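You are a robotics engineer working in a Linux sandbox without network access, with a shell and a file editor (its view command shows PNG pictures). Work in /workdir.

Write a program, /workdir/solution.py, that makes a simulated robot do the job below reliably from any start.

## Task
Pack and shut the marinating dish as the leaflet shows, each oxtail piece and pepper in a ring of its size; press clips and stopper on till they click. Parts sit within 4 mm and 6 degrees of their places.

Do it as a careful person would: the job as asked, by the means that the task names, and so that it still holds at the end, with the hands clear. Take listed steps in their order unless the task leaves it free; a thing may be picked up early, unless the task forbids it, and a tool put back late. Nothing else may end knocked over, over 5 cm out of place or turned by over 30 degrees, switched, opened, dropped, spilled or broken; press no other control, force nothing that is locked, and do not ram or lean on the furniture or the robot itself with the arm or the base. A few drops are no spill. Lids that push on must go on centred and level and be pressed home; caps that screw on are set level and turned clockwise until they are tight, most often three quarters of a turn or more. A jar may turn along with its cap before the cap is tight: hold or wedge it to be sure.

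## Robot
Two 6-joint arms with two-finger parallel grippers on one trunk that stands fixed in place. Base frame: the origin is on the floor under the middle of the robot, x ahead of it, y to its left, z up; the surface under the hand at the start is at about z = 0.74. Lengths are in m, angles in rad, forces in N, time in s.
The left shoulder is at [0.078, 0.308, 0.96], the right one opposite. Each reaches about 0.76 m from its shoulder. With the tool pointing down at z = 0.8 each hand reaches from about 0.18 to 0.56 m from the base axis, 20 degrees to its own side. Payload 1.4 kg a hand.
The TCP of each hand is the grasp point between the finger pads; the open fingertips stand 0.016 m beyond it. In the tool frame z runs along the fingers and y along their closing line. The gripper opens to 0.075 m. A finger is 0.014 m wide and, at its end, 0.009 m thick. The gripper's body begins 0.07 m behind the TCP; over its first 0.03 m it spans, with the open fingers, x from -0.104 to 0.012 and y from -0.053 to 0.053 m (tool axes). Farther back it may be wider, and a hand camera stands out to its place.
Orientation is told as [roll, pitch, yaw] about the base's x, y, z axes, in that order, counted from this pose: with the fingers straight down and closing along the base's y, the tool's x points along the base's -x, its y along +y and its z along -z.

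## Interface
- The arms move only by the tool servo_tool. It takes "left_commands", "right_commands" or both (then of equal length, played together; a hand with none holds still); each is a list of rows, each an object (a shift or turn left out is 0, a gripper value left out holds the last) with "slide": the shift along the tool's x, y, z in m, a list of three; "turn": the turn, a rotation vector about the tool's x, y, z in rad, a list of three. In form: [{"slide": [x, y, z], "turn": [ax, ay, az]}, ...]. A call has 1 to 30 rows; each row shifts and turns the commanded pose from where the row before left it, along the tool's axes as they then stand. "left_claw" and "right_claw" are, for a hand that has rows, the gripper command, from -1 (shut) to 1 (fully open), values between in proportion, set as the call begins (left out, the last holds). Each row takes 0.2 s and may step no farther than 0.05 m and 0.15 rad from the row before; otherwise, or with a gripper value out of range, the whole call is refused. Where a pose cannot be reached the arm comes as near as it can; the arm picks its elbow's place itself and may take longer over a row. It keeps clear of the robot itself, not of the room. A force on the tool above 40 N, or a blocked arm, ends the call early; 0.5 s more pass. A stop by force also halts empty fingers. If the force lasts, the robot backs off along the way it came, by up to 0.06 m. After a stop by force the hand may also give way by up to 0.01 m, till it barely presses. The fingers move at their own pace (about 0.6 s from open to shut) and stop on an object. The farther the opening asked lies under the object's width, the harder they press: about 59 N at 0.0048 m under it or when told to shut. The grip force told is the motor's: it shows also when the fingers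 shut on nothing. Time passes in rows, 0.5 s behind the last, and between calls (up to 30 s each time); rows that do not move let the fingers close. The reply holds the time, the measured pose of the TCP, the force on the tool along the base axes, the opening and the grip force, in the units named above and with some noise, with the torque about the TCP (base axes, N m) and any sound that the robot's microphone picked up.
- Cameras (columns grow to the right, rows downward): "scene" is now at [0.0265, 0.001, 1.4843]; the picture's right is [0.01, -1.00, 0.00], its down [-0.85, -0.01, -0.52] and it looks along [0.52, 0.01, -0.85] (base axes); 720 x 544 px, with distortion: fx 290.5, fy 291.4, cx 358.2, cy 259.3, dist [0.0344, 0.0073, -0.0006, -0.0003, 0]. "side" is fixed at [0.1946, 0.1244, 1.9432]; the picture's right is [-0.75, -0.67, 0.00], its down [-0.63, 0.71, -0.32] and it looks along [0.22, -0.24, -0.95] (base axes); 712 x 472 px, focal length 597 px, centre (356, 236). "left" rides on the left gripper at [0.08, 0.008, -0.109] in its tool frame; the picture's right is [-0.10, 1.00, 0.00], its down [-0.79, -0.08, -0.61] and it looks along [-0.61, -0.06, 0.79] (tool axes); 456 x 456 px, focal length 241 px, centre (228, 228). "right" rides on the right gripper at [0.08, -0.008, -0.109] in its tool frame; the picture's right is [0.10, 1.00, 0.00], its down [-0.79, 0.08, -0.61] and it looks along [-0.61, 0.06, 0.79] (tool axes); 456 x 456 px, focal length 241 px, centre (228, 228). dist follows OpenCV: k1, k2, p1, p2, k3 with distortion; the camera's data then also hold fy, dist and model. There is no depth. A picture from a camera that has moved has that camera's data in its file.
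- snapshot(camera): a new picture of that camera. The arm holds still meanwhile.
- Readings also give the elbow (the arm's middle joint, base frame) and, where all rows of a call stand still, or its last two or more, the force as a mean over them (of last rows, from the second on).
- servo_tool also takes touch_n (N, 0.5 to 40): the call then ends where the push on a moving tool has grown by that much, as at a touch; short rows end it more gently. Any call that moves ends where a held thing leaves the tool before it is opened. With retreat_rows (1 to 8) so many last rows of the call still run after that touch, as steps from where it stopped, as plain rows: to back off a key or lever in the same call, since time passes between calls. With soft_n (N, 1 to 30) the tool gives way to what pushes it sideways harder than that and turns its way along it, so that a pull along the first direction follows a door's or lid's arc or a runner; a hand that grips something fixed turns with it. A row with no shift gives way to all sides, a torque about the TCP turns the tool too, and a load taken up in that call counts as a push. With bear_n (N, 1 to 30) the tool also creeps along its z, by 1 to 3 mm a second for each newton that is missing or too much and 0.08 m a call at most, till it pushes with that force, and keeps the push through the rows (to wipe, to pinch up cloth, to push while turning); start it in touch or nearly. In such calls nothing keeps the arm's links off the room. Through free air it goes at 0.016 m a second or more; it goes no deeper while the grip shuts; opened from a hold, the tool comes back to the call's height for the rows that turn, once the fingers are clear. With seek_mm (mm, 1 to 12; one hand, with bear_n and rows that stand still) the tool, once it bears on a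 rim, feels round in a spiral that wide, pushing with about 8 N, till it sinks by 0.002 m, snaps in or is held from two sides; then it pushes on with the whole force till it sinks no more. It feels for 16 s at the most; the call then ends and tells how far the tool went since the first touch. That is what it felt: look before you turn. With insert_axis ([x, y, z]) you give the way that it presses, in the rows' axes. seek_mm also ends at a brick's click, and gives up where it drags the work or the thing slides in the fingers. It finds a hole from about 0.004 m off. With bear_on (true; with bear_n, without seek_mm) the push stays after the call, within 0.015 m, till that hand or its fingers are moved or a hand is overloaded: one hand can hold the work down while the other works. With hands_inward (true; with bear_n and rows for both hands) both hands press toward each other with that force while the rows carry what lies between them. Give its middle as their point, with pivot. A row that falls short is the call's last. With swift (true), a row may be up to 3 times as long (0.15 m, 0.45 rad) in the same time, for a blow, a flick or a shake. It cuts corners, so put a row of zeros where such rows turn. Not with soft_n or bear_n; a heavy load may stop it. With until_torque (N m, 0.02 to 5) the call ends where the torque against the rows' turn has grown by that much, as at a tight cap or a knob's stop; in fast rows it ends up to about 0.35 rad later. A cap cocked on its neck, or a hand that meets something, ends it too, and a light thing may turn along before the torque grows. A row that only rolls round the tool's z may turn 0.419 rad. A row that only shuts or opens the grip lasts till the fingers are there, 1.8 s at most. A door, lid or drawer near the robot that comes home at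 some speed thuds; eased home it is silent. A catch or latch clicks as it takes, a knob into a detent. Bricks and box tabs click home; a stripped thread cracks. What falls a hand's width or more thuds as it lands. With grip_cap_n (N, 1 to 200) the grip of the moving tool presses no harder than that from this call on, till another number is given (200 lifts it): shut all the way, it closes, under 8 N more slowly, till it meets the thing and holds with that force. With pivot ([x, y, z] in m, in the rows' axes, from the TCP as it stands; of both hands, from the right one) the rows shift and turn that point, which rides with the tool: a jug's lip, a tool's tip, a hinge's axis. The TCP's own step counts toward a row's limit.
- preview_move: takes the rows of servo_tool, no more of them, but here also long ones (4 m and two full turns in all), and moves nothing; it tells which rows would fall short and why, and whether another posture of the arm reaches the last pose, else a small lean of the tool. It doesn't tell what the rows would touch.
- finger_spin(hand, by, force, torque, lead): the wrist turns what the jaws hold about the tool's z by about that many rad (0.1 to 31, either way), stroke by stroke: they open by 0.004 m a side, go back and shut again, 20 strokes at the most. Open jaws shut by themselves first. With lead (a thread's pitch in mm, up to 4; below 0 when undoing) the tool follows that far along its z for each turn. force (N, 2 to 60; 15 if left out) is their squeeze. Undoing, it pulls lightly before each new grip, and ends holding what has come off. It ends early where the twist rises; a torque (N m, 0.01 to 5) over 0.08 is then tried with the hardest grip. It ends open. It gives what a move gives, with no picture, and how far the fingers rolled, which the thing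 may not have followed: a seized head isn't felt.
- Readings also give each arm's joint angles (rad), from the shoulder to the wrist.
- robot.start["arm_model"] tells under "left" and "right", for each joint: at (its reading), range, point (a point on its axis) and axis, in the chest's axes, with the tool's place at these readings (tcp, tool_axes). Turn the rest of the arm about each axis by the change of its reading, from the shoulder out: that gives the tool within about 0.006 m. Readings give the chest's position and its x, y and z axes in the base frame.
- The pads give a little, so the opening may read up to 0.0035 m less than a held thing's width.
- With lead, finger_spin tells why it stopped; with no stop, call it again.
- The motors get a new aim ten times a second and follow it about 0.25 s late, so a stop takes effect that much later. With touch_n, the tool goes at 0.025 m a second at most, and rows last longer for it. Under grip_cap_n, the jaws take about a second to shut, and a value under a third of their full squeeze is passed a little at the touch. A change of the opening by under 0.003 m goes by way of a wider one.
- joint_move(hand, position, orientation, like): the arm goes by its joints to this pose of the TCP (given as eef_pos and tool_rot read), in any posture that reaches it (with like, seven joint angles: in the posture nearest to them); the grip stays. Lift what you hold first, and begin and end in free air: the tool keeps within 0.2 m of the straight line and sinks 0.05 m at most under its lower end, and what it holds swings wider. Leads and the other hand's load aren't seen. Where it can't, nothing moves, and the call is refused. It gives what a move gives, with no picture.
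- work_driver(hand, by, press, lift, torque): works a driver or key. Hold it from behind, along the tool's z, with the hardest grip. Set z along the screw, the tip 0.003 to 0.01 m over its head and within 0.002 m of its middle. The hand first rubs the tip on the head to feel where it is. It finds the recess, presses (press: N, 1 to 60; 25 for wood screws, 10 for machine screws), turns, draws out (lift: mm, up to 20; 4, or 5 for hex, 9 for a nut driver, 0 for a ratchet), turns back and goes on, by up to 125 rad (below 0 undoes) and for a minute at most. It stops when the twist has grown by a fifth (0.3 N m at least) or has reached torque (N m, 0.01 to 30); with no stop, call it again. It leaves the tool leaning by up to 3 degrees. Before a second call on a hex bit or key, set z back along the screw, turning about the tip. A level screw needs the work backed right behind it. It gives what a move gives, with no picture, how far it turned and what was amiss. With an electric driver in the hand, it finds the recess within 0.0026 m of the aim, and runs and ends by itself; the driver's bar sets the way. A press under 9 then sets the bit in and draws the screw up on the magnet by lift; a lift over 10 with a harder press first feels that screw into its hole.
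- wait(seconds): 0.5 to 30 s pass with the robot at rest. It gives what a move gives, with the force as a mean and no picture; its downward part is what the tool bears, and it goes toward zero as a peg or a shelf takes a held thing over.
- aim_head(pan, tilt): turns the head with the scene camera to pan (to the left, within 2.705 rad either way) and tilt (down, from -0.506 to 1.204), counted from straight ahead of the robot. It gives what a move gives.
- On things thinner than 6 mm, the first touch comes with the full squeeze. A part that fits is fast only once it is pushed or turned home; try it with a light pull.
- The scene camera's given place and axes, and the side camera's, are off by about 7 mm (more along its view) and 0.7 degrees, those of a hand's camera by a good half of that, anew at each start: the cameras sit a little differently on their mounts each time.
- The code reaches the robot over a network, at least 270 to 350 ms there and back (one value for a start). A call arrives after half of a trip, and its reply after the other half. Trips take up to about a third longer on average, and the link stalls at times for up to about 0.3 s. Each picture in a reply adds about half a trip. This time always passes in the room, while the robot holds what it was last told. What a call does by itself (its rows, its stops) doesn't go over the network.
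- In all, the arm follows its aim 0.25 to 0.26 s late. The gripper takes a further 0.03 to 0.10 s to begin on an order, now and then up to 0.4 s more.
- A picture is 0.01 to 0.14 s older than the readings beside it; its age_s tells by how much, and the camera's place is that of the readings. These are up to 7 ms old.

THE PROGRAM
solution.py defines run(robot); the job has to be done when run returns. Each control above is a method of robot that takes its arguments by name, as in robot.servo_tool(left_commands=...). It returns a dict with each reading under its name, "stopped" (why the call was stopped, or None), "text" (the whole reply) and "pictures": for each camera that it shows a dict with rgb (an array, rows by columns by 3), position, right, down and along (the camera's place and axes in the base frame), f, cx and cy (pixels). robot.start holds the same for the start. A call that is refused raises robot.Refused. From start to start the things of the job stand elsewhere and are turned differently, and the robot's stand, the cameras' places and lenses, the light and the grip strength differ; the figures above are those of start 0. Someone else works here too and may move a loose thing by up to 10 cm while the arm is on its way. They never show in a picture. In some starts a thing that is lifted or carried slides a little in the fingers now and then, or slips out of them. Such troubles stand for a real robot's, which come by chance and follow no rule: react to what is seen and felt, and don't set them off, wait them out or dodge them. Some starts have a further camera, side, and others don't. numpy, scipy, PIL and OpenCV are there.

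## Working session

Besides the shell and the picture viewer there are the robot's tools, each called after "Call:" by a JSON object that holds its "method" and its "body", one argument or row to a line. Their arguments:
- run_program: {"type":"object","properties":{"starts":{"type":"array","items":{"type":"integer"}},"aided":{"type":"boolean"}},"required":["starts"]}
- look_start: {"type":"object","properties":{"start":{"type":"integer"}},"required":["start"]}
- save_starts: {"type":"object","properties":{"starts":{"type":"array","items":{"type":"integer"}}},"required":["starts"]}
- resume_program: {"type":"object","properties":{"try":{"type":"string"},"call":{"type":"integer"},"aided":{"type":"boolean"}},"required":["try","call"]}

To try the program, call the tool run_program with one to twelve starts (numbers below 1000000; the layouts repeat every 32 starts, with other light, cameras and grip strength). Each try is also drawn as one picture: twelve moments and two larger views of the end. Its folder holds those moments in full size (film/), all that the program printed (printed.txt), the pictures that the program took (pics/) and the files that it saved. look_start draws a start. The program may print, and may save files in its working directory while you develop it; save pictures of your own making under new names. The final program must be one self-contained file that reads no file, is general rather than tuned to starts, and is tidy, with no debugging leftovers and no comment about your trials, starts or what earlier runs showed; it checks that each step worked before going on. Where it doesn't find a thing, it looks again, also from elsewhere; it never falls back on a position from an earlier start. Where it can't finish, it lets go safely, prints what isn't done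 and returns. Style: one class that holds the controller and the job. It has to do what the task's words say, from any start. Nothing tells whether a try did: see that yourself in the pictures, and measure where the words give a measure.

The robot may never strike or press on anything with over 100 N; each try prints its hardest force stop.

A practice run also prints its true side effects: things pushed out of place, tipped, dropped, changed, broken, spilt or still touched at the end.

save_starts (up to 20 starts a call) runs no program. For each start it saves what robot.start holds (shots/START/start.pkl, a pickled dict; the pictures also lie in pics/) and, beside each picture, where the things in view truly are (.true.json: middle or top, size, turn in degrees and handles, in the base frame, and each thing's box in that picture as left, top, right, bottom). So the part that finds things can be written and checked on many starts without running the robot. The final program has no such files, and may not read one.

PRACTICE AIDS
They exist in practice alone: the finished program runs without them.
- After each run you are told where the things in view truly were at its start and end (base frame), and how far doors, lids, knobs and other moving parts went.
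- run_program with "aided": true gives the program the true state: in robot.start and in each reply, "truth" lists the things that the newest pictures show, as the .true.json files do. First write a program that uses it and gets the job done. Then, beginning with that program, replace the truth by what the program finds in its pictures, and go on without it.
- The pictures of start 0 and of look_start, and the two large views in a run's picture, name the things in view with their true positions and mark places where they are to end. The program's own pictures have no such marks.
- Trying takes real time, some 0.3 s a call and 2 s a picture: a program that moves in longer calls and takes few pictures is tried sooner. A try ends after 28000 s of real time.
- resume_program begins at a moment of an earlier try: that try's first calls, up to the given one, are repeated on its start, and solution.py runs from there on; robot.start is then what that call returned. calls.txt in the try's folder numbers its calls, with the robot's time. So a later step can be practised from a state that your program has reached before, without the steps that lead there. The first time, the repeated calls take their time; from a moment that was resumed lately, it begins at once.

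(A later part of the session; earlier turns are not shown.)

```bash
cd /workdir; wc runs/044_start119/notes.txt; tail -n 90 runs/044_start119/notes.txt | cut -c1-220
```

```text
  719 14115 76765 runs/044_start119/notes.txt
670 1752s  INSPECTED False est [-1.5 1.8 -0.4] rack[1.1 -1.9 -0.0] la2.3/4.1 la2.4/3.2 la2.1/3.1 la0.1/2.1 sm2.2/4.1 sm1.0/3.0 sc2.2/3.9 sc1.0/2.1
672 1756s    locate dish  sup 0.96 c0.93 seen 0.64 h0 moved [0.9 -1.2 -1.0 -0.0 -0.0 -0.2] err[9.7 -7.9 -1.0 0.1]
672 1756s    locate rack  sup 0.85 c0.58 seen 0.54 h0 moved [-1.6 1.8 0.6 0.1 0.2 -0.3] err[9.8 -8.4 -0.4 -0.2]
672 1756s    locate rack  sup 0.86 c0.58 seen 0.54 h0 moved [0.0 0.0 -0.1 0.1 0.2 0.0] err[9.8 -8.4 -0.1 -0.2]
672 1756s    locate pepper  sup 0.88 c0.90 seen 0.98 h0 moved [-1.6 -0.1 -0.1 0.0 -0.0 -0.0] err[10.4 -8.3 -0.0 51.3]
672 1756s    locate pepper  sup 0.89 c0.82 seen 0.98 h0 moved [0.9 -0.2 -0.1 0.0 -0.0 -0.0] err[10.4 -8.7 -0.2 -85.9]
672 1756s    locate large oxtail  sup 0.81 c0.80 seen 0.99 h0 moved [0.2 -0.1 0.2 0.0 -0.0 -1.2] err[9.8 -7.3 -0.2 -5.4]
672 1756s    locate large oxtail  sup 0.81 c0.76 seen 0.82 h0 moved [-1.3 -0.6 -0.0 0.0 -0.0 -0.9] err[9.2 -9.1 -0.2 -5.2]
674 1760s    locate rack  sup 0.87 c0.61 seen 0.37 h0 moved [0.9 0.2 -0.7 0.1 0.2 0.1] err[9.7 -7.5 -0.7 -0.1]
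674 1760s    locate large oxtail  sup 0.79 c0.82 seen 0.99 h0 moved [-0.9 -0.1 0.1 0.0 -0.0 0.6] err[9.5 -8.0 -0.8 -3.6]
674 1760s   sits large oxtail True [-0.9 -0.1 0.1 0.0 -0.0 0.6]
674 1760s    locate small oxtail  sup 0.80 c0.74 seen 0.99 h0 moved [-1.9 1.0 -0.0 0.0 0.0 5.6] err[9.6 -7.7 -0.1 0.4]
674 1760s  INSPECTED False est [-1.6 1.8 -0.3] rack[1.1 -1.9 -0.0] la2.3/4.1 la2.4/3.2 la2.1/3.1 la0.1/2.1 sm2.2/4.1 sm1.0/3.0 sc2.2/3.9 sc1.0/2.1
674 1760s PLAN small oxtail [341.6 -98.1 753.0] right seat [344.7 -96.5 753.0] cost 4.5 w43 face 135 tilt 16 spin 135   cpu 0.2
676 1768s    locate small oxtail  sup 0.84 c0.73 seen 0.98 h0 moved [-1.7 -0.1 0.1 -0.0 -0.0 5.9] err[10.8 -7.9 0.1 3.0]
677 1772s   lower [36.0] at [-0.5 -1.4 40.4] F[0.5 -0.6 0.3] M[0.1 0.4] lag[-3.4 -1.3 -5.9]
679 1776s   lower [13.0 0.0] at [1.6 0.5 1.6] F[0.6 -0.4 1.1] M[-0.2 0.3] lag[-4.6 -0.5 -6.3]
681 1778s    hold sup 0.58 c0.53 seen 0.73 h0 gap 42.2 moved [-0.4 -0.2 0.0 -0.0 -0.0 -2.3] err[11.4 -7.7 0.1 -0.2]
681 1778s  take True gap 42.2
683 1780s    hold sup 0.62 c0.57 seen 0.72 h0 gap 42.2 moved [0.8 0.5 -0.6 -0.0 -0.0 1.5] err[10.8 -8.1 0.0 1.2]
683 1780s    locate rack  sup 0.54 c0.27 seen 0.58 h0 moved [-0.3 0.3 0.3 -0.1 0.1 -0.3] err[9.3 -7.7 0.3 -0.4]
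683 1780s   aim: tool off [1.3 -2.0 -11.6 -0.0 -0.0 0.0] world [-4.5 -1.6 10.8] TRUE[4.7 -3.8 11.0 -4.1] tilt 1 EST[4.2 -2.3 11.1]
684 1784s    home 1 at [0.8 0.6 3.5] F[0.1 -0.7 -0.7] M[0.3 0.2] lag[-2.5 0.6 -3.3]
690 1803s    home 2 at [-0.4 0.0 -0.9] F[-0.3 -0.3 0.3] M[0.0 0.1] lag[-2.8 1.0 -2.4]
690 1803s   touch 7 h -0.7 at [-0.4 0.0 -0.5] F[-0.3 -0.3 0.3] M[0.0 0.1] lag[-2.8 1.0 -2.4]
691 1803s    hold sup 0.75 c0.60 seen 0.72 h0 gap 42.2 moved [0.0 -0.1 -0.4 0.0 0.0 1.0] err[10.8 -7.9 -0.7 2.2]
691 1803s    locate rack  sup 0.59 c0.33 seen 0.59 h0 moved [0.2 0.2 0.3 -0.1 -0.1 0.2] err[9.2 -7.5 0.3 -0.2]
691 1803s   aim: tool off [1.4 0.4 -0.4 -0.0 0.0 -0.0] world [-1.5 0.6 0.0] TRUE[0.5 -2.2 0.0 -4.1] tilt 1 EST[0.6 -1.5 0.2]
692 1806s    home 1 at [-0.2 -0.5 0.1] F[-0.3 -0.7 -0.8] M[0.4 0.3] lag[-2.5 1.2 -2.4]
693 1806s    hold sup 0.56 c0.48 seen 0.72 h0 gap 42.2 moved [0.1 0.4 0.3 0.0 0.0 3.0] err[9.6 -8.1 0.8 5.3]
693 1806s    locate rack  sup 0.55 c0.30 seen 0.59 h0 moved [-0.1 -0.3 0.5 -0.1 -0.0 -0.1] err[9.4 -7.6 0.5 -0.3]
693 1806s   aim: tool off [-0.7 -0.6 -1.1 -0.0 0.0 -0.0] world [0.3 -0.7 1.2] TRUE[-0.1 -0.0 1.0 -4.1] tilt 1 EST[0.3 0.6 1.7]
697 1815s    locate rack  sup 0.85 c0.57 seen 0.61 h0 moved [-0.8 0.4 -1.1 -0.0 0.1 -0.1] err[9.0 -8.3 -1.1 -0.4]
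697 1815s    locate small oxtail  sup 0.79 c0.79 seen 0.99 h0 moved [0.4 0.2 0.0 0.0 -0.0 -9.4] err[9.9 -8.5 -1.0 -4.1]
697 1815s   sits small oxtail True [0.4 0.2 0.0 0.0 -0.0 -9.4]
697 1815s  CONFIRM small oxtail True TRUE[0.6 -0.8 0.0 -4.1] tilt 0 EST[0.3 0.2 0.0]
699 1820s    locate dish  sup 0.90 c0.81 seen 0.99 h0 moved [0.2 -0.0 -0.8 0.2 0.2 -0.0] err[8.8 -7.7 -0.9 -0.1]
699 1820s    locate rack  sup 0.71 c0.36 seen 0.63 h0 moved [-1.6 1.4 -0.4 -0.1 -0.3 -0.1] err[9.4 -8.1 -1.2 -0.3]
699 1820s    locate rack  sup 0.70 c0.36 seen 0.63 h0 moved [-0.0 0.1 -0.9 0.0 -0.0 -0.0] err[9.3 -8.2 -0.9 -0.3]
699 1820s    locate pepper  sup 1.00 c0.95 seen 0.97 h0 moved [-1.8 0.1 -0.0 0.0 0.0 0.0] err[10.1 -8.2 -0.9 51.2]
699 1820s    locate pepper  sup 1.00 c0.87 seen 0.97 h0 moved [1.3 -0.4 -0.0 -0.0 0.0 -0.0] err[9.9 -8.1 -0.9 -86.0]
699 1820s    locate small oxtail  sup 0.88 c0.83 seen 0.98 h0 moved [-0.1 -0.1 0.0 0.0 0.0 6.1] err[10.3 -8.0 -0.8 2.2]
699 1820s    locate large oxtail  sup 0.93 c0.79 seen 0.98 h0 moved [1.0 -0.5 0.0 -0.0 -0.0 3.8] err[10.2 -7.1 -0.8 -0.5]
699 1820s    locate small oxtail  sup 1.00 c0.81 seen 0.97 h0 moved [-0.8 0.8 0.0 0.0 0.0 8.8] err[11.1 -7.4 -0.9 3.5]
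699 1820s  INSPECTED True est [-1.6 1.4 -0.1] rack[1.1 -1.9 -0.0] la2.3/4.1 la2.4/3.2 la2.1/3.1 la0.1/2.1 sm0.7/2.1 sm2.0/4.0 sc2.2/3.9 sc1.0/2.1
701 1824s    locate dish  sup 0.89 c0.81 seen 1.00 h0 moved [0.1 -0.1 -0.8 0.2 0.3 0.0] err[8.9 -7.6 -0.8 -0.1]
701 1824s    locate rack  sup 0.73 c0.42 seen 0.54 h0 moved [-1.6 1.4 -0.3 -0.2 -0.3 -0.2] err[9.4 -8.2 -1.1 -0.3]
701 1824s    locate rack  sup 0.73 c0.42 seen 0.55 h0 moved [-0.0 0.1 -0.7 0.0 -0.0 0.0] err[9.3 -8.2 -0.7 -0.3]
701 1824s    locate pepper  sup 1.00 c0.95 seen 0.97 h0 moved [-1.8 0.0 -0.0 0.0 0.0 0.0] err[10.0 -8.1 -0.8 51.2]
701 1824s    locate pepper  sup 1.00 c0.88 seen 0.97 h0 moved [1.0 -0.2 -0.0 -0.0 0.0 -0.0] err[9.9 -8.4 -0.8 -86.0]
701 1824s    locate small oxtail  sup 0.88 c0.83 seen 0.98 h0 moved [-0.0 0.0 0.0 0.0 0.0 2.9] err[10.3 -8.1 -0.7 -1.1]
701 1824s    locate large oxtail  sup 0.88 c0.79 seen 0.98 h0 moved [0.8 -0.6 0.0 -0.0 -0.0 6.1] err[10.1 -7.3 -0.7 1.8]
701 1824s    locate large oxtail  sup 0.88 c0.81 seen 0.98 h0 moved [-2.3 -0.0 0.1 0.0 -0.0 -0.5] err[9.2 -8.7 -0.6 -4.2]
701 1824s    locate small oxtail  sup 0.97 c0.81 seen 0.97 h0 moved [-0.7 0.9 0.0 0.0 -0.0 6.5] err[11.2 -7.3 -0.7 1.2]
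701 1824s  INSPECTED True est [-1.6 1.4 -0.2] rack[1.1 -1.9 -0.0] la2.3/4.1 la2.4/3.2 la2.1/3.1 la0.1/2.1 sm0.7/2.1 sm2.0/4.0 sc2.2/3.9 sc1.0/2.1
703 1829s    locate dish  sup 0.91 c0.81 seen 1.00 h0 moved [0.1 -0.0 -0.9 0.2 0.3 -0.0] err[8.8 -7.5 -0.9 -0.2]
703 1829s    locate rack  sup 0.76 c0.44 seen 0.48 h0 moved [-1.6 1.5 -0.3 -0.2 -0.3 -0.1] err[9.3 -8.0 -1.2 -0.3]
703 1829s    locate rack  sup 0.75 c0.44 seen 0.48 h0 moved [-0.1 0.1 -0.8 0.0 -0.0 -0.0] err[9.1 -8.1 -0.8 -0.3]
703 1829s    locate pepper  sup 1.00 c0.93 seen 0.97 h0 moved [-2.1 0.3 -0.0 0.0 0.0 0.0] err[10.3 -8.0 -0.8 51.2]
703 1829s    locate pepper  sup 1.00 c0.87 seen 0.97 h0 moved [1.2 -0.5 -0.0 -0.0 0.0 -0.0] err[9.8 -8.0 -0.8 -86.0]
703 1829s    locate small oxtail  sup 0.90 c0.83 seen 0.98 h0 moved [-0.1 0.1 0.0 0.0 0.0 4.4] err[10.3 -8.0 -0.7 0.4]
703 1829s    locate large oxtail  sup 0.88 c0.78 seen 0.98 h0 moved [0.8 -0.4 0.0 -0.0 -0.0 -0.6] err[9.9 -7.1 -0.7 -4.9]
703 1829s    locate large oxtail  sup 0.89 c0.81 seen 0.98 h0 moved [-2.4 -0.1 0.1 0.0 -0.0 -0.9] err[8.9 -8.6 -0.7 -4.5]
703 1829s    locate large oxtail  sup 0.91 c0.81 seen 0.98 h0 moved [1.2 -0.0 -0.0 0.0 -0.0 1.5] err[10.1 -8.2 -0.8 -3.0]
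703 1829s    locate small oxtail  sup 0.87 c0.81 seen 0.97 h0 moved [-0.6 1.0 0.0 -0.0 -0.0 2.1] err[11.1 -7.1 -0.8 -3.2]
703 1829s  INSPECTED True est [-1.6 1.5 -0.1] rack[1.1 -1.9 -0.0] la2.3/4.1 la2.4/3.2 la2.1/3.1 la0.1/2.1 sm0.7/2.1 sm2.0/4.0 sc2.2/3.9 sc1.0/2.1
703 1829s PLAN large oxtail [343.5 -173.7 753.0] right seat [345.7 -173.1 753.0] cost 5.6 w48 face 195 tilt -8 spin 105   cpu 0.2
705 1836s    locate large oxtail  sup 0.83 c0.78 seen 0.99 h0 moved [0.7 -0.3 0.0 0.0 0.0 0.1] err[8.8 -8.6 0.0 -3.5]
706 1840s   lower [36.0] at [1.0 -0.5 37.3] F[0.3 0.6 0.4] M[0.2 0.1] lag[-4.9 0.4 -7.7]
708 1844s   lower [13.0 0.0] at [-0.1 -0.3 -1.3] F[3.0 0.9 -1.0] M[0.0 0.9] lag[-4.6 -0.2 -6.4]
710 1846s    hold sup 0.73 c0.66 seen 0.70 h0 gap 44.0 moved [-0.7 -1.5 0.1 0.0 -0.0 -2.5] err[9.3 -8.2 0.1 -8.3]
710 1846s  take True gap 44.0
712 1849s    hold sup 0.67 c0.65 seen 0.69 h0 gap 43.9 moved [-0.2 0.6 -0.1 0.0 -0.0 -0.9] err[8.8 -8.3 -0.1 -9.1]
712 1849s    locate rack  sup 0.76 c0.61 seen 0.19 h0 moved [-1.9 1.3 0.3 0.0 -0.1 -0.2] err[7.7 -9.9 0.3 -0.4]
712 1849s   aim: tool off [2.0 1.9 -10.5 0.0 0.0 0.0] world [-1.2 1.5 10.7] TRUE[2.8 -0.8 11.0 6.8] tilt 0 EST[0.9 -1.7 10.9]
714 1856s    home 2 at [-0.1 -0.2 -0.2] F[0.6 0.9 -1.2] M[0.0 -0.4] lag[-4.9 0.9 -2.8]
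720 1874s    home 2 at [0.1 -0.1 0.3] F[0.4 -0.5 -0.9] M[-0.2 -0.2] lag[-4.3 1.5 -2.9]
720 1874s   touch 8 h 0.1 at [0.1 -0.1 1.5] F[0.4 -0.5 -0.9] M[-0.2 -0.2] lag[-4.3 1.5 -2.9]
721 1874s    hold sup 0.57 c0.58 seen 0.68 h0 gap 43.9 moved [-0.5 0.0 0.6 -0.0 0.0 0.1] err[9.6 -8.6 1.4 -8.9]
721 1874s    locate rack  sup 0.79 c0.51 seen 0.18 h0 moved [2.3 -1.3 -0.0 -0.0 0.2 0.7] err[9.1 -7.7 -0.0 0.2]
721 1874s   aim: tool off [2.1 -0.5 -1.1 0.0 -0.0 -0.0] world [-1.4 -1.3 1.4] TRUE[2.0 0.4 1.0 6.8] tilt 0 EST[1.7 1.0 1.6]
722 1878s    home 1 at [0.2 -0.0 -0.0] F[0.2 -0.2 -1.7] M[0.2 0.1] lag[-4.4 1.3 -3.0]
723 1878s    hold sup 0.57 c0.55 seen 0.68 h0 gap 43.9 moved [0.1 0.4 -0.2 -0.0 0.0 -1.5] err[10.1 -8.7 0.1 -10.6]
723 1878s    locate rack  sup 0.82 c0.54 seen 0.19 h0 moved [-0.3 -0.1 0.1 -0.0 0.2 -0.0] err[9.2 -8.0 0.1 0.2]
723 1878s   aim: tool off [0.8 -0.2 -1.0 -0.0 -0.0 -0.0] world [-0.4 -0.5 1.1] TRUE[0.9 -0.3 1.0 6.8] tilt 0 EST[0.5 0.4 1.5]
727 1886s    locate rack  sup 0.91 c0.74 seen 0.48 h0 moved [-1.8 0.9 -0.5 -0.0 -0.1 -0.4] err[8.2 -9.8 -0.5 -0.2]
727 1886s    locate large oxtail  sup 0.84 c0.82 seen 0.99 h0 moved [-1.0 -0.4 0.2 -0.0 0.0 7.5] err[9.8 -9.3 -0.4 -3.0]
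727 1886s   sits large oxtail True [-1.0 -0.4 0.2 -0.0 0.0 7.5]
727 1886s  CONFIRM large oxtail True TRUE[0.9 -0.3 0.0 6.8] tilt 0 EST[-1.0 -0.3 0.0]
729 1895s END
```

```bash
cd /workdir; grep -n -i -E "slide|drag|Setback" runs/044_start127/notes.txt | cut -c1-200 | head -20; cat dev/pdev.py | head -120
```

```text
10:29 95s SETBACK the dish is not where it was seen
405:463 1203s SETBACK the hand does not get down to the large oxtail
509:534 1380s SETBACK the dish is not where it was seen
def tp(t):
    P=tpose(t);return P@turn(2,math.pi/2) if kindof(t) in (CLIP,LARGE,SMALL) else P
_fit=fit;_last=[None];_all=[]
def fit(*a,**k):
    _last[0]=_fit(*a,**k);_all.append(_last[0]);return _last[0]
def f1(x): return '['+' '.join('%.1f'%v for v in np.ravel(x))+']'
class Dev(DishPacker):
    def note(s,*a):
        s.f.write(f"{len(s.robot.log)-1} {s.state['time_s']:.0f}s "+' '.join(map(str,a))+'\n');s.f.flush()
    def true(s,kind,pose):
        c=[t for t in s.robot.truth or [] if kindof(t) is kind or (kind in OXTAIL and kindof(t) in OXTAIL)]
        t=min(c,key=lambda t:apart(tp(t),pose)) if c else None
        return t if t and apart(tp(t),pose)<.08 else None
    def err(s,kind,pose):
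        t=s.true(kind,pose)
        if not t: return ''
        return 'err'+f1(np.r_[(pose[:3,3]-tp(t)[:3,3])/MM,wrap(heading(pose)-heading(tp(t)),2*math.pi if kind in OXTAIL else math.pi)/DEG])+(' WRONGSIZE' if kindof(t) is not kind else '')
    def rel(s,c):
        TP=s.held(c.hand) if s.arms[c.hand].holds else c.thing.pose
        t=s.true(c.thing.kind,TP);h=c.site.host and s.true(c.site.host.kind,c.site.host.pose)
        if not(t and h): return ''
        H=tp(h);H=H@turn(2,math.pi*round(wrap(heading(c.site.host.pose)-heading(H))/math.pi))
        e=between(H@c.site.offset@turn(2,c.spin),tp(t));y=wrap(heading(tp(t))-heading(H@c.site.offset@turn(2,c.spin)),math.pi)
        P=np.linalg.solve(H@c.site.offset@turn(2,c.spin),tp(t))
        return 'TRUE'+f1(np.r_[P[:3,3]/MM,y/DEG])+f" tilt {t['tilt']}"+(' EST'+f1(np.linalg.solve(c.site.pose()@turn(2,c.spin),TP)[:3,3]/MM))
    def call(s,name,**k):
        r=super().call(name,**k)
        if r.get('heard') or r.get('stopped') or 'out of reach' in r['text'] or 'would meet' in r['text']: s.note('  !!',r.get('heard',''),r.get('stopped') or '',*[l[:200] for l in r['text'].split('\n') if 'reach' in l or 'would meet' in l])
        return r
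    def look(s,h):
        v=super().look(h);s.robot.log[-1][1].update(camera_pose=v.camera,tool=v.tool,hidden=np.packbits(v.hidden),tag='',items=[]);v.items=s.robot.log[-1][1]['items'];return v
    def sg(s):
        g=_last[0];return f'sup {g.support:.2f} c{g.contrast:.2f} seen {g.seen:.2f} h{g.holes}'
    def locate(s,view,thing,*a,**k):
        _all.clear();p=super().locate(view,thing,*a,**k);_last[0]=next((g for g in _all if g.pose is p),None) or max(_all,key=lambda g:g.contrast);q=_last[0].pose
        if hasattr(view,'items'): view.items.append((thing.kind.name,q))
        s.note('   locate',thing.kind.name,'NONE' if p is None else '',s.sg(),'moved',f1(mmdeg(between(thing.pose,q))),s.err(thing.kind,q));return p
    def check_hold(s,h,view,**k):
        arm=s.arms[h];b=arm.in_hand.copy();r=super().check_hold(h,view,**k);q=view.tool@arm.in_hand;view.items.append((arm.holds.kind.name,q))
        s.note('   hold',s.sg(),'gap %.1f'%(s.gap(h)/MM),'moved',f1(mmdeg(between(b,arm.in_hand))),s.err(arm.holds.kind,q));return r
    def calibrate(s,h):
        super().calibrate(h);s.note('calibrated',h,f1(s.arms[h].errors[:6]/DEG),f1(mmdeg(s.arms[h].errors[6:12])),f1(mmdeg(s.arms[h].errors[12:18])))
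    def survey(s):
        v=super().survey();s.note('survey',len(s.things),' '.join(f'{t.kind.name[:4]}{s.err(t.kind,t.pose)[3:]}' for t in s.things if not t.seat and t.kind is not TRAY));return v
    def plan(s,*a):
        t=_tm.process_time();c=super().plan(*a);g=c.grip
        s.note('PLAN',c.thing.kind.name,f1(c.thing.pose[:3,3]/MM),c.hand,'seat' if c.site.final else 'REST',f1(c.site.pose()[:3,3]/MM),f'cost {c.cost:.1f} w{g.width} face {c.facing/DEG:.0f} tilt {c.tilt/DEG:.0f} spin {c.spin/DEG:.0f}',f'skew {g.skew/DEG:.0f} roll {g.roll/DEG:.0f}' if g.plain else '','SLIDE'+f1(mmdeg(between(s.one(DISH).pose,c.slide))) if c.slide is not None else '','cpu %.1f'%(_tm.process_time()-t));return c
    def st(s,h): return f"F{f1(s.state[h+'_contact_force'])} M{f1(np.array(s.state[h+'_torque'][:2])*10)} lag{f1((s.arms[h].aim[:3,3]-s.reading(h)[:3,3])/MM)}"
    def lower(s,h,goal,heights,**k):
        m=super().lower(h,goal,heights,**k);s.note('  lower',f1(np.array(heights)/MM),'at',f1((s.tool(h)-goal)[:3,3]/MM),s.st(h));return m
    def push(s,h,goal,lag,*a,**k):
        r=super().push(h,goal,lag,*a,**k);s.note('  push',a,'at',f1((s.tool(h)-goal)[:3,3]/MM),f1(mmdeg(between(goal,s.tool(h)))[3:]),s.st(h));return r
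    def touch_down(s,h,goal,*a):
        n=len(s.robot.log);r=super().touch_down(h,goal,*a);s.note('  touch',len(s.robot.log)-n,'h %.1f'%(r/MM),'at',f1((s.tool(h)-goal)[:3,3]/MM),s.st(h));return r
    def home_in(s,h,goal,*a):
        n=len(s.robot.log);r=super().home_in(h,goal,*a);s.note('   home',len(s.robot.log)-n,'at',f1((s.tool(h)-goal)[:3,3]/MM),s.st(h));return r
    def lead(s,h,aims):
        super().lead(h,aims)
        if len(aims)==1: s.note('  lead',f1(s.tool(h)[:3,3]/MM),s.st(h))
    def grasp(s,c):
        r=super().grasp(c);s.note(' take',r,'gap %.1f'%(s.gap(c.hand)/MM));return r
    def take_aim(s,c,*a,**k):
        g=super().take_aim(c,*a,**k);s.note('  aim: tool off',f1(mmdeg(between(g,s.tool(c.hand)))),'world',f1((s.tool(c.hand)-g)[:3,3]/MM),s.rel(c));return g
    def sits(s,kind,miss,l):
        r=super().sits(kind,miss,l);s.note('  sits',kind.name,r,f1(mmdeg(miss)));return r
    def advance(s):
        _os.makedirs('states',exist_ok=True);open(f'states/{len(s.robot.log)-1}.pkl','wb').write(dump_state(s));return super().advance()
    def final(s):
        T=s.robot.truth or [];d=s.true(DISH,s.one(DISH).pose);r=s.true(RACK,s.one(RACK).pose)
        if not(d and r): return ''
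        D,R=tp(d),tp(r);R=R@turn(2,math.pi*round(wrap(heading(D)-heading(R))/math.pi));o='rack'+f1(mmdeg(between(D,R))[[0,1,5]])
        for t in T:
            if kindof(t) in FOOD and apart(tp(t),D)<.11:
                S=[x for st in STEPS if st[0] is kindof(t) for x in st[2]];o+=' %s%.1f/%.1f%s'%(t['name'][:2],min(apart(tp(t),R@x) for x in S)/MM,min(apart(tp(t),D@x) for x in S)/MM,' TILT%d'%t['tilt'] if t['tilt']>2 else '')
        return o
    def inspect(s,things,**k):
        super().inspect(things,**k);s.note(' INSPECTED',all(t.seat for t in things),'est',f1(mmdeg(between(s.one(DISH).pose,s.one(RACK).pose))[[0,1,5]]),s.final())
    def press(s,h,t,tool):
        s.note(' PRESS',t.kind.name,s.latched);return super().press(h,t,tool)
    def sidestep(s,h,g,w):
        r=super().sidestep(h,g,w);s.note('  SIDESTEP',f1((r-g)[:3,3]/MM));return r
    def attempt(s,*moves):
        def wrapped(m):
            def f():
                try: return m()
                except Setback: raise
                except Exception:
                    import traceback;s.note('EXCEPTION',traceback.format_exc()[-900:]);raise
            return f
        return super().attempt(*map(wrapped,moves))
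    def correct(s,c,t,*a):
        s.note(' CORRECT',c.thing.kind.name,s.rel(c));return super().correct(c,t,*a)
    def confirm(s,c,t):
        try: super().confirm(c,t)
        finally: s.note(' CONFIRM',c.thing.kind.name,bool(c.thing.seat),s.rel(c))
_init=Setback.__init__
def run(robot):
    r=Logged(robot)
    if RESUME:
        r.start=dict(r.start,pictures={h:dict(position=[0,0,0],right=[1,0,0],down=[0,1,0],along=[0,0,1]) for h in SIDE});r.log+=[('pad',{},{})]*RESUME[0]
        for k,v in RESUME[2].items(): r.start.setdefault(k,v)
    s=Dev(r);s.f=open('notes.txt','w')
    if RESUME: load_state(s,_b64.b64decode(RESUME[1]))
    if 'START' in globals(): vars(s).update(START)
    def init(e,*a): _init(e,*a);s.note('SETBACK',a[0])
    Setback.__init__=init
    try: s.probe() if hasattr(s,'probe') else s.run()
    finally:
        r.log[0]=('start',{},dict(r.log[0][2],pictures={n:dict(p,rgb=cv2.imencode('.jpg',p['rgb'])[1]) for n,p in r.log[0][2]['pictures'].items() if 'rgb' in p}))
        r.save();s.note('END')
```

```bash
cd /workdir; grep -E "PLAN|CONFIRM|INSPECTED|CORRECT|SETBACK|survey|!!" runs/044_start119/notes.txt | cut -c1-200 | tail -n 60; echo; head -24 runs/044_start127/notes.txt | cut -c1-200
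```

```text
124 339s PLAN pepper [543.6 43.0 740.0] left REST [372.0 252.0 744.0] cost 4.2 w31 face 135 tilt 23 spin 165   cpu 2.0
145 399s  CONFIRM pepper False 
145 399s PLAN pepper [372.0 252.0 744.0] left seat [395.6 -67.2 753.0] cost 2.0 w31 face 285 tilt 0 spin 45   cpu 0.1
170 458s  CONFIRM pepper True TRUE[0.2 -1.5 0.0 86.1] tilt 0 EST[-0.3 -1.3 0.0]
173 470s  INSPECTED True est [0.3 -2.2 0.2] rack[-0.1 1.0 -0.0] sc1.1/1.5 sc1.3/2.1
173 470s PLAN small oxtail [281.0 230.2 740.0] left seat [346.0 -95.8 753.0] cost 3.9 w43 face 285 tilt 8 spin 345   cpu 0.6
198 532s  CORRECT small oxtail TRUE[-3.3 1.2 0.0 1.2] tilt 0 EST[-2.7 1.6 0.0]
216 581s  CORRECT small oxtail TRUE[-2.8 -2.4 0.0 2.2] tilt 0 EST[-3.0 -2.5 0.0]
222 596s   !!  stopped in row 5 (left hand): the held thing left the tool; the commanded pose is now the measured one
230 615s  CORRECT small oxtail TRUE[-1.5 6.7 0.0 -1.8] tilt 0 EST[-2.2 6.6 0.0]
235 630s SETBACK the fingers have not got the small oxtail
235 630s  CONFIRM small oxtail False TRUE[-1.5 6.7 0.0 -1.8] tilt 0 EST[-2.2 6.6 0.0]
238 639s survey 17 dish[8.2 -10.3 -0.0 -0.1] lid[10.6 -10.9 0.0 0.3] larg[11.6 -6.2 0.0 -14.2] larg[9.8 -6.3 -0.0 -4.3] larg[9.3 -6.7 -0.0 -8.0] larg[11.8 -5.8 0.0 -5.2] smal[11.9 -5.7 -0.0 16.5] smal
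240 646s  INSPECTED True est [-2.1 -2.3 0.3] rack[1.9 1.1 -0.0] sm6.0/7.1 sc1.1/1.5 sc0.9/2.8
240 646s PLAN small oxtail [350.5 -93.9 753.0] right seat [346.4 -97.5 753.0] cost 4.5 w43 face 300 tilt 16 spin 330   cpu 0.5
260 690s  CORRECT small oxtail TRUE[0.6 -4.3 0.0 -16.6] tilt 0 EST[1.2 -4.1 0.0]
274 727s  CONFIRM small oxtail True TRUE[-0.5 -0.3 0.0 -16.6] tilt 0 EST[-0.2 -0.0 0.0]
276 731s  INSPECTED True est [-2.2 -1.2 0.4] rack[2.0 0.1 -0.0] sm1.3/1.7 sc1.5/1.5 sc1.3/1.4
278 738s survey 17 dish[9.6 -8.1 -0.0 -0.3] lid[10.6 -10.9 0.0 0.3] larg[11.6 -6.2 0.0 -14.2] larg[11.8 -5.8 0.0 -5.2] larg[9.8 -6.3 -0.0 -4.3] larg[9.3 -6.7 -0.0 -8.0] smal[11.9 -5.7 -0.0 16.5] clip[
278 738s PLAN small oxtail [415.9 118.3 744.0] right REST [340.0 -308.0 740.0] cost 6.4 w43 face 300 tilt 23 spin 345   cpu 2.6
301 804s  CONFIRM small oxtail False 
301 804s PLAN small oxtail [340.0 -308.0 740.0] right seat [436.3 -100.5 753.0] cost 3.5 w43 face 330 tilt 8 spin 300   cpu 0.1
325 857s  CONFIRM small oxtail True TRUE[-0.7 -0.4 0.0 1.0] tilt 0 EST[-0.3 -0.0 0.0]
327 862s  INSPECTED True est [-2.2 -1.4 0.3] rack[2.0 0.1 -0.0] sm1.3/1.7 sm1.0/1.9 sc1.5/1.5 sc1.3/1.4
327 862s PLAN large oxtail [348.4 119.8 744.0] right seat [423.4 -176.7 753.0] cost 4.6 w48 face 15 tilt -8 spin 30   cpu 1.7
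356 933s  CONFIRM large oxtail True TRUE[0.3 -1.2 0.0 0.3] tilt 0 EST[-0.0 -1.2 0.0]
360 942s  INSPECTED True est [-2.3 -0.9 0.2] rack[2.0 0.1 -0.0] la1.9/0.1 sm1.3/1.7 sm1.0/1.9 sc1.5/1.5 sc1.3/1.4
360 942s PLAN large oxtail [417.3 197.1 744.0] left seat [356.5 -23.1 753.0] cost 4.2 w48 face 345 tilt 0 spin 255   cpu 1.2
401 1051s  CONFIRM large oxtail True TRUE[1.8 -1.7 0.0 2.6] tilt 0 EST[1.2 -0.8 0.0]
404 1063s  INSPECTED True est [-2.3 -1.5 0.3] rack[2.0 0.1 -0.0] la1.3/3.0 la1.9/0.1 sm1.3/1.7 sm1.0/1.9 sc1.5/1.5 sc1.3/1.4
404 1063s PLAN large oxtail [427.6 373.8 740.0] left seat [431.5 -25.4 753.0] cost 3.0 w48 face 195 tilt -8 spin 285   cpu 0.7
437 1148s  CORRECT large oxtail TRUE[-2.3 0.9 0.0 6.0] tilt 0 EST[-2.3 1.6 0.0]
451 1182s  CONFIRM large oxtail True TRUE[-1.1 -1.7 0.0 7.0] tilt 0 EST[-1.0 -0.7 0.0]
455 1198s  INSPECTED True est [-2.2 -1.8 0.3] rack[2.0 0.1 -0.0] la1.3/3.0 la1.9/0.1 la1.3/3.1 sm1.3/1.7 sm1.0/1.9 sc1.5/1.5 sc1.3/1.4
457 1207s survey 17 dish[8.6 -7.0 -0.0 -0.1] lid[10.9 -9.8 0.0 0.5] larg[11.8 -5.8 0.0 -5.2] clip[13.6 -5.4 0.0 0.3] clip[13.4 -5.7 0.0 -6.6] clip[10.7 -6.4 0.0 -4.9] clip[11.5 -5.4 0.0 0.3] stop[12.9
457 1207s PLAN large oxtail [543.8 113.2 740.0] left REST [356.0 124.0 744.0] cost 6.2 w55 face 75 tilt -8 spin 330   cpu 9.2
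481 1278s  CONFIRM large oxtail False 
481 1278s PLAN large oxtail [356.0 124.0 744.0] right seat [347.6 -173.1 753.0] cost 4.4 w48 face 195 tilt -8 spin 105   cpu 0.1
515 1368s  CORRECT large oxtail TRUE[-2.6 1.9 0.0 6.0] tilt 0 EST[-2.8 1.2 0.0]
529 1405s  CONFIRM large oxtail True TRUE[0.2 0.3 0.0 7.0] tilt 0 EST[-0.1 -0.2 0.0]
531 1410s  INSPECTED True est [-2.4 -0.7 0.1] rack[2.0 0.1 -0.0] la1.4/1.5 la1.3/3.0 la1.9/0.1 la1.3/3.1 sm1.3/1.7 sm1.0/1.9 sc1.5/1.5 sc1.3/1.4
549 1447s  INSPECTED False est [-2.4 -1.0 0.1] rack[2.0 0.1 -0.0] la1.4/1.5 la1.3/3.0 la1.9/0.1 la1.3/3.1 sm1.3/1.7 sm1.0/1.9 sc1.5/1.5 sc1.3/1.4
553 1458s  INSPECTED False est [-2.5 -1.2 0.2] rack[2.0 0.1 -0.0] la1.4/1.5 la1.3/3.0 la1.9/0.1 la1.3/3.1 sm1.3/1.7 sm1.0/1.9 sc1.5/1.5 sc1.3/1.4
553 1458s PLAN large oxtail [432.7 -28.1 753.0] left seat [433.6 -26.5 753.0] cost 6.4 w48 face 180 tilt 0 spin 300   cpu 0.1
584 1541s  CORRECT large oxtail TRUE[3.0 -1.8 0.0 5.5] tilt 0 EST[2.9 -1.0 0.0]
600 1582s  CONFIRM large oxtail True TRUE[0.4 -0.4 0.0 8.5] tilt 0 EST[0.3 -0.1 0.0]
608 1606s  INSPECTED False est [-2.6 -1.3 0.1] rack[2.0 0.1 -0.0] la1.4/1.5 la0.9/2.9 la1.9/0.1 la1.1/0.9 sm1.3/1.7 sm1.0/1.9 sc1.4/1.3 sc1.3/1.4
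608 1606s PLAN large oxtail [355.5 -23.0 753.0] right seat [355.5 -20.8 753.0] cost 4.3 w48 face 345 tilt -8 spin 255   cpu 0.2
630 1658s  CONFIRM large oxtail True TRUE[-0.4 -0.4 0.0 2.7] tilt 0 EST[-1.2 -0.2 0.0]
632 1663s  INSPECTED True est [-2.5 -1.3 0.2] rack[2.0 0.1 -0.0] la1.4/1.5 la1.5/1.4 la1.9/0.1 la1.1/0.9 sm1.3/1.7 sm1.0/1.9 sc1.4/1.3 sc1.3/1.4
634 1670s  CORRECT rack TRUE[-2.0 -0.1 0.0 0.0] tilt 0 EST[-2.5 -1.3 0.0]
670 1752s  INSPECTED False est [-1.5 1.8 -0.4] rack[1.1 -1.9 -0.0] la2.3/4.1 la2.4/3.2 la2.1/3.1 la0.1/2.1 sm2.2/4.1 sm1.0/3.0 sc2.2/3.9 sc1.0/2.1
674 1760s  INSPECTED False est [-1.6 1.8 -0.3] rack[1.1 -1.9 -0.0] la2.3/4.1 la2.4/3.2 la2.1/3.1 la0.1/2.1 sm2.2/4.1 sm1.0/3.0 sc2.2/3.9 sc1.0/2.1
674 1760s PLAN small oxtail [341.6 -98.1 753.0] right seat [344.7 -96.5 753.0] cost 4.5 w43 face 135 tilt 16 spin 135   cpu 0.2
697 1815s  CONFIRM small oxtail True TRUE[0.6 -0.8 0.0 -4.1] tilt 0 EST[0.3 0.2 0.0]
699 1820s  INSPECTED True est [-1.6 1.4 -0.1] rack[1.1 -1.9 -0.0] la2.3/4.1 la2.4/3.2 la2.1/3.1 la0.1/2.1 sm0.7/2.1 sm2.0/4.0 sc2.2/3.9 sc1.0/2.1
701 1824s  INSPECTED True est [-1.6 1.4 -0.2] rack[1.1 -1.9 -0.0] la2.3/4.1 la2.4/3.2 la2.1/3.1 la0.1/2.1 sm0.7/2.1 sm2.0/4.0 sc2.2/3.9 sc1.0/2.1
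703 1829s  INSPECTED True est [-1.6 1.5 -0.1] rack[1.1 -1.9 -0.0] la2.3/4.1 la2.4/3.2 la2.1/3.1 la0.1/2.1 sm0.7/2.1 sm2.0/4.0 sc2.2/3.9 sc1.0/2.1
703 1829s PLAN large oxtail [343.5 -173.7 753.0] right seat [345.7 -173.1 753.0] cost 5.6 w48 face 195 tilt -8 spin 105   cpu 0.2
727 1886s  CONFIRM large oxtail True TRUE[0.9 -0.3 0.0 6.8] tilt 0 EST[-1.0 -0.3 0.0]

4 11s survey 17 rack[-0.5 -1.7 0.0 0.6] lid[10.3 -1.3 -0.0 0.7] dish[9.1 -2.5 -0.0 0.9] pepp[9.2 -0.7 0.0 -11.2] pepp[3.8 -0.6 0.0 -14.7] larg[1.9 -1.9 0.0 173.6] larg[3.5 -5.4 -0.0 -9.4] larg[0.7 -4.
5 11s survey 17 dish[9.1 -2.5 -0.0 0.9] rack[-0.5 -1.7 0.0 0.6] lid[10.3 -1.3 -0.0 0.7] pepp[9.2 -0.7 0.0 -11.2] pepp[3.8 -0.6 0.0 -14.7] larg[1.3 -6.6 0.0 -9.0] larg[1.9 -1.9 0.0 173.6] larg[0.7 -4.1
20 65s survey 17 dish[9.1 -2.5 -0.0 0.9] rack[-0.5 -1.7 0.0 0.6] lid[10.3 -1.3 -0.0 0.7] pepp[9.2 -0.7 0.0 -11.2] pepp[3.8 -0.6 0.0 -14.7] larg[1.3 -6.6 0.0 -9.0] larg[1.9 -1.9 0.0 173.6] larg[0.7 -4.
20 65s calibrated left [-0.0 0.4 0.1 0.3 -2.2 -0.6] [-1.1 -9.1 0.1 -0.0 -0.5 -0.0] [-1.3 1.3 -9.5 -0.1 -0.2 -0.2]
21 65s survey 17 dish[9.1 -2.5 -0.0 0.9] rack[-0.5 -1.7 0.0 0.6] lid[10.3 -1.3 -0.0 0.7] pepp[9.2 -0.7 0.0 -11.2] pepp[3.8 -0.6 0.0 -14.7] larg[1.3 -6.6 0.0 -9.0] larg[1.9 -1.9 0.0 173.6] larg[3.5 -5.
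21 65s PLAN rack [624.5 163.3 740.0] left REST [413.6 -172.5 800.0] cost 4.4 w24 face 270 tilt 30 spin 300   cpu 2.6
24 79s    locate dish NONE sup 0.30 c0.15 seen 0.55 h0 moved [-0.3 10.6 1.8 0.6 -0.6 -0.6] err[46.6 58.1 1.8 -1.7]
27 88s    locate dish NONE sup 0.15 c0.13 seen 0.96 h0 moved [-24.7 23.7 0.4 -0.2 0.1 2.1] err[33.8 33.5 0.4 1.0]
29 95s    locate dish NONE sup 0.13 c0.04 seen 0.60 h0 moved [4.6 -19.9 -0.5 0.1 -0.1 -4.4] 
29 95s SETBACK the dish is not where it was seen
32 103s survey 17 dish[10.5 -3.1 -0.0 1.1] rack[-0.5 -1.7 0.0 0.6] lid[10.3 -1.3 -0.0 0.7] pepp[9.2 -0.7 0.0 -11.2] pepp[3.8 -0.6 0.0 -14.7] larg[1.3 -6.6 0.0 -9.0] larg[1.9 -1.9 0.0 173.6] larg[3.5 -
33 103s survey 17 dish[10.5 -3.1 -0.0 1.1] rack[-0.5 -1.7 0.0 0.6] lid[10.3 -1.3 -0.0 0.7] pepp[9.2 -0.7 0.0 -11.2] pepp[3.8 -0.6 0.0 -14.7] larg[1.3 -6.6 0.0 -9.0] larg[1.9 -1.9 0.0 173.6] larg[3.5 -
33 103s PLAN rack [624.5 163.3 740.0] left REST [365.9 -234.2 800.0] cost 5.2 w24 face 270 tilt 36 spin 300   cpu 2.3
36 117s    locate dish  sup 0.87 c0.83 seen 0.65 h0 moved [-5.4 6.2 2.4 0.2 0.5 -0.3] err[4.6 -8.9 2.4 0.9]
38 121s    locate rack  sup 0.69 c0.95 seen 0.59 h34 moved [1.3 -1.7 0.6 -0.1 -0.1 -0.1] err[0.9 -0.2 0.6 0.6]
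39 124s   lower [36.0] at [0.4 1.7 37.4] F[-0.7 0.2 1.1] M[0.0 0.4] lag[0.6 -0.8 -4.0]
41 128s   lower [13.0 0.0] at [-0.6 0.4 -0.5] F[-1.7 0.3 -0.1] M[0.2 0.7] lag[2.0 -1.8 -3.5]
42 130s  take True gap 25.1
45 138s    hold sup 0.57 c0.69 seen 0.61 h28 gap 25.1 moved [-0.1 0.3 0.1 -0.1 -0.1 -0.1] err[2.8 -6.4 8.8 0.1]
45 138s   aim: tool off [-21.4 1.7 -37.5 -0.3 1.1 -0.1] world [-1.0 4.8 42.9] TRUE[1.6 2.5 34.0 1.0] tilt 2 EST[1.9 5.4 42.8]
46 141s   lower [13.0] at [-1.6 0.4 12.7] F[2.2 -4.0 -1.0] M[0.4 0.2] lag[2.6 -5.3 6.6]
47 144s    home 1 at [-1.4 -0.2 -0.7] F[-1.4 1.9 -1.2] M[0.1 -0.3] lag[4.0 -5.1 7.2]
50 153s    home 2 at [0.3 0.3 3.4] F[-0.9 1.6 -0.9] M[0.2 0.1] lag[2.8 -5.8 5.2]
50 153s   touch 5 h 9.8 at [0.3 0.3 14.2] F[-0.9 1.6 -0.9] M[0.2 0.1] lag[2.8 -5.8 5.2]
```

```bash
cd /workdir; for d in runs/04[134]_*; do echo "== $d"; grep -E "CORRECT rack|INSPECTED" $d/notes.txt | awk '{ if ($0 ~ /CORRECT rack/) { if (prev ~ /la.*la.*la.*la/) {print prev; print $0; p=1} } else { if (p) {print $0; p=0}; prev=$0 } } END {print "LAST", prev}' | cut -c1-170; done
```

```text
== runs/041_start103
LAST 495 1254s  INSPECTED True est [-0.2 -0.4 0.6] rack[-0.0 1.0 -0.0] la0.7/0.5 la1.7/0.7 la1.4/0.5 la1.5/0.8 sm0.5/1.1 sm0.5/1.1 sc1.3/0.3 sc2.0/2.4
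== runs/041_start105
LAST 458 1229s  INSPECTED True est [1.4 0.3 -0.1] rack[-1.9 -1.1 0.0] la0.8/1.6 la3.1/0.9 la0.6/2.5 la2.2/1.2 sm1.4/0.9 sm3.1/0.9 sc2.6/0.5 sc2.7/1.8
== runs/041_start113
475 1323s  INSPECTED True est [0.4 -2.1 -1.6] rack[0.0 1.0 -0.0] la2.3/1.8 la2.3/1.4 la1.4/1.5 la2.8/1.8 sm0.8/1.3 sm2.3/1.6 sc1.1/1.7 sc0.4/0.6
477 1332s  CORRECT rack TRUE[-0.0 -1.0 0.0 -0.0] tilt 0 EST[0.4 -2.1 0.0]
507 1400s  INSPECTED False est [-0.2 -0.1 -0.1] rack[1.0 -1.0 1.0] la1.8/4.0 la1.7/1.5 la2.2/3.7 la2.4/4.9 sm1.2/2.4 sm1.1/2.0 sc2.0/2.4 sc1.0/2.4
LAST 590 1611s  INSPECTED True est [-0.9 -1.1 0.1] rack[1.0 -1.0 1.0] la1.3/3.1 la1.7/1.5 la0.8/2.4 la0.5/3.0 sm1.2/2.4 sm1.1/2.0 sc2.0/2.4 sc1.0/2.4
== runs/041_start131
LAST 580 1556s  INSPECTED True est [0.8 -1.2 0.2] rack[-1.0 1.0 0.0] la1.4/2.0 la1.0/2.2 la1.0/1.0 la2.2/1.0 sm1.0/1.0 sm1.4/2.0 sc1.4/0.0 sc1.4/2.0
== runs/041_start140
LAST 400 1032s  INSPECTED True est [1.3 -0.6 0.2] rack[-2.0 1.0 0.0] la1.0/1.4 la1.0/2.0 la1.4/3.0 la1.0/1.4 sm1.0/2.8 sm0.0/2.2 sc1.0/1.4 sc2.8/3.0
== runs/041_start150
LAST 597 1629s  INSPECTED True est [1.1 1.4 0.5] rack[-1.0 -1.0 0.0] la0.0/1.4 la2.2/2.2 la1.4/2.0 la2.0/1.4 sm0.0/1.4 sm1.4/0.0 sc2.2/1.0 sc1.4/0.0
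== runs/043_start100
LAST 427 1107s  INSPECTED True est [-0.1 0.6 0.0] rack[-0.0 0.0 -0.0] la1.4/1.4 la0.5/0.5 la1.0/1.0 la0.8/0.8 sm0.2/0.2 sm0.2/0.2 sc1.2/1.2 sc0.4/0.4
== runs/043_start104
LAST 469 1203s  INSPECTED True est [0.1 -0.0 -0.0] rack[-0.0 0.0 0.0] la1.2/1.2 la1.0/1.0 la0.5/0.5 la0.2/0.2 sm1.7/1.7 sm1.4/1.4 sc0.7/0.7 sc0.5/0.5
== runs/043_start106
LAST 514 1316s  INSPECTED True est [-0.1 -0.6 179.8] rack[0.0 1.0 0.0] la3.2/2.2 la1.0/1.4 la1.4/1.0 la1.4/1.0 sm1.0/2.0 sm0.0/1.0 sc1.4/2.2 sc2.0/2.2
== runs/043_start107
LAST 395 1034s  INSPECTED True est [-1.8 -0.8 0.0] rack[2.0 1.0 0.0] la2.2/3.2 la1.0/2.0 la1.4/1.0 la2.2/1.4 sm0.0/2.2 sm2.0/1.0 sc1.4/3.6 sc1.0/1.4
== runs/043_start108
LAST 379 939s  INSPECTED True est [0.0 -0.7 -0.3] rack[0.0 1.0 0.0] la2.0/1.0 la1.4/1.0 la1.0/1.4 la1.4/1.0 sm0.0/1.0 sm1.0/1.4 sc1.0/1.4 sc1.0/2.0
== runs/043_start109
LAST 413 1032s  INSPECTED True est [-0.7 0.6 -0.2] rack[-0.0 0.0 0.0] la1.4/1.4 la2.1/2.1 la1.4/1.4 la1.8/1.8 sm1.0/1.0 sm1.0/1.0 sc1.1/1.1 sc0.6/0.6
== runs/043_start97
LAST 487 1274s  INSPECTED True est [0.1 0.2 -0.3] rack[-0.0 0.0 -1.0] la1.0/2.0 la1.5/0.0 la0.7/1.0 la2.4/1.4 sm1.3/1.0 sm0.8/0.0 sc0.6/0.0 sc0.6/0.0
== runs/043_start98
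LAST 367 931s  INSPECTED True est [-0.5 -0.0 -0.1] rack[-0.0 0.0 0.0] la1.0/1.0 la1.0/1.0 la1.4/1.4 la1.0/1.0 sm1.4/1.4 sm1.4/1.4 sc2.8/2.8 sc1.4/1.4
== runs/044_start110
LAST 400 1037s  INSPECTED True est [0.1 0.4 0.0] rack[-0.0 0.0 0.0] la2.2/2.2 la1.0/1.0 la1.7/1.7 la0.6/0.6 sm0.5/0.5 sm1.0/1.0 sc1.3/1.3 sc1.3/1.3
== runs/044_start112
LAST 344 901s  INSPECTED True est [-1.0 0.0 0.0] rack[1.1 0.9 0.0] la2.0/0.9 la0.8/1.7 la2.2/1.5 la1.7/1.6 sm1.3/0.1 sm0.1/1.3 sc1.2/2.6 sc1.8/0.5
== runs/044_start114
LAST 455 1170s  INSPECTED True est [0.9 -0.9 0.2] rack[-0.1 1.0 0.0] la1.6/1.6 la2.8/2.1 la0.8/0.3 la1.7/1.2 sm1.1/1.4 sm1.1/1.5 sc0.5/0.5 sc1.8/1.0
== runs/044_start115
382 997s  INSPECTED True est [-2.0 -0.7 0.8] rack[1.0 0.0 -0.0] la1.7/1.7 la2.3/1.3 la0.7/1.5 la0.4/1.3 sm1.1/1.1 sm1.2/1.8 sc1.6/1.3 sc2.0/1.0
384 1005s  CORRECT rack TRUE[-1.0 -0.0 0.0 0.0] tilt 0 EST[-2.0 -0.7 0.0]
419 1085s  INSPECTED False est [1.0 -0.9 -0.8] rack[-1.0 1.0 -0.0] la2.7/1.7 la2.7/2.6 la1.4/0.7 la0.8/2.2 sm1.2/2.5 sm2.1/1.8 sc1.6/2.0 sc2.0/2.1
LAST 431 1116s  INSPECTED True est [-0.1 -1.2 0.2] rack[-1.0 1.0 -0.0] la2.7/1.7 la2.7/2.6 la1.4/0.7 la0.8/2.2 sm1.2/2.5 sm2.1/1.8 sc1.6/2.0 sc2.0/2.1
== runs/044_start116
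LAST 397 1036s  INSPECTED True est [-0.5 -0.3 0.3] rack[-0.1 1.0 1.0] la0.1/0.6 la2.3/1.8 la2.3/0.7 la0.1/0.9 sm0.3/1.4 sm0.3/1.5 sc1.5/1.2 sc1.5/1.7
== runs/044_start117
LAST 401 1043s  INSPECTED True est [0.1 -1.1 0.4] rack[0.0 2.0 0.0] la2.2/1.0 la1.0/3.0 la1.4/1.4 la3.0/1.0 sm0.0/2.0 sm1.0/1.0 sc1.4/1.4 sc2.2/1.0
== runs/044_start119
632 1663s  INSPECTED True est [-2.5 -1.3 0.2] rack[2.0 0.1 -0.0] la1.4/1.5 la1.5/1.4 la1.9/0.1 la1.1/0.9 sm1.3/1.7 sm1.0/1.9 sc1.4/1.3 sc1.3/1.4
634 1670s  CORRECT rack TRUE[-2.0 -0.1 0.0 0.0] tilt 0 EST[-2.5 -1.3 0.0]
670 1752s  INSPECTED False est [-1.5 1.8 -0.4] rack[1.1 -1.9 -0.0] la2.3/4.1 la2.4/3.2 la2.1/3.1 la0.1/2.1 sm2.2/4.1 sm1.0/3.0 sc2.2/3.9 sc1.0/2.1
LAST 703 1829s  INSPECTED True est [-1.6 1.5 -0.1] rack[1.1 -1.9 -0.0] la2.3/4.1 la2.4/3.2 la2.1/3.1 la0.1/2.1 sm0.7/2.1 sm2.0/4.0 sc2.2/3.9 sc1.0/2.1
== runs/044_start120
LAST 376 986s  INSPECTED True est [0.4 -1.0 0.4] rack[-0.9 1.1 1.0] la0.8/1.2 la1.8/0.8 la1.7/2.8 la1.6/1.7 sm0.8/1.9 sm1.6/3.6 sc0.2/1.2 sc2.3/2.7
== runs/044_start121
LAST 515 1316s  INSPECTED True est [-0.4 -1.0 -0.1] rack[-0.0 1.0 0.0] la1.8/1.0 la2.7/1.9 la2.7/1.7 la2.4/1.5 sm0.2/1.0 sm1.0/0.2 sc1.9/2.8 sc0.4/1.4
== runs/044_start122
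LAST 433 1124s  INSPECTED True est [-0.5 -1.1 -0.2] rack[1.0 1.0 0.0] la1.0/2.2 la2.0/1.4 la1.4/2.0 la3.2/2.0 sm2.2/1.0 sm1.4/0.0 sc1.0/2.2 sc1.0/1.0
== runs/044_start123
LAST 470 1225s  INSPECTED True est [0.8 0.8 0.2] rack[-1.0 0.0 0.0] la2.0/2.2 la1.0/0.0 la1.0/1.4 la0.0/1.0 sm0.0/1.0 sm1.0/2.0 sc1.0/1.4 sc1.4/2.2
== runs/044_start127
LAST 523 1352s  INSPECTED True est [0.6 -0.3 -0.0] rack[-0.0 0.0 0.0] la0.7/0.7 la2.2/2.2 la1.5/1.5 la1.4/1.4 sm1.5/1.5 sm1.5/1.5 sc0.3/0.3 sc1.0/1.0
```

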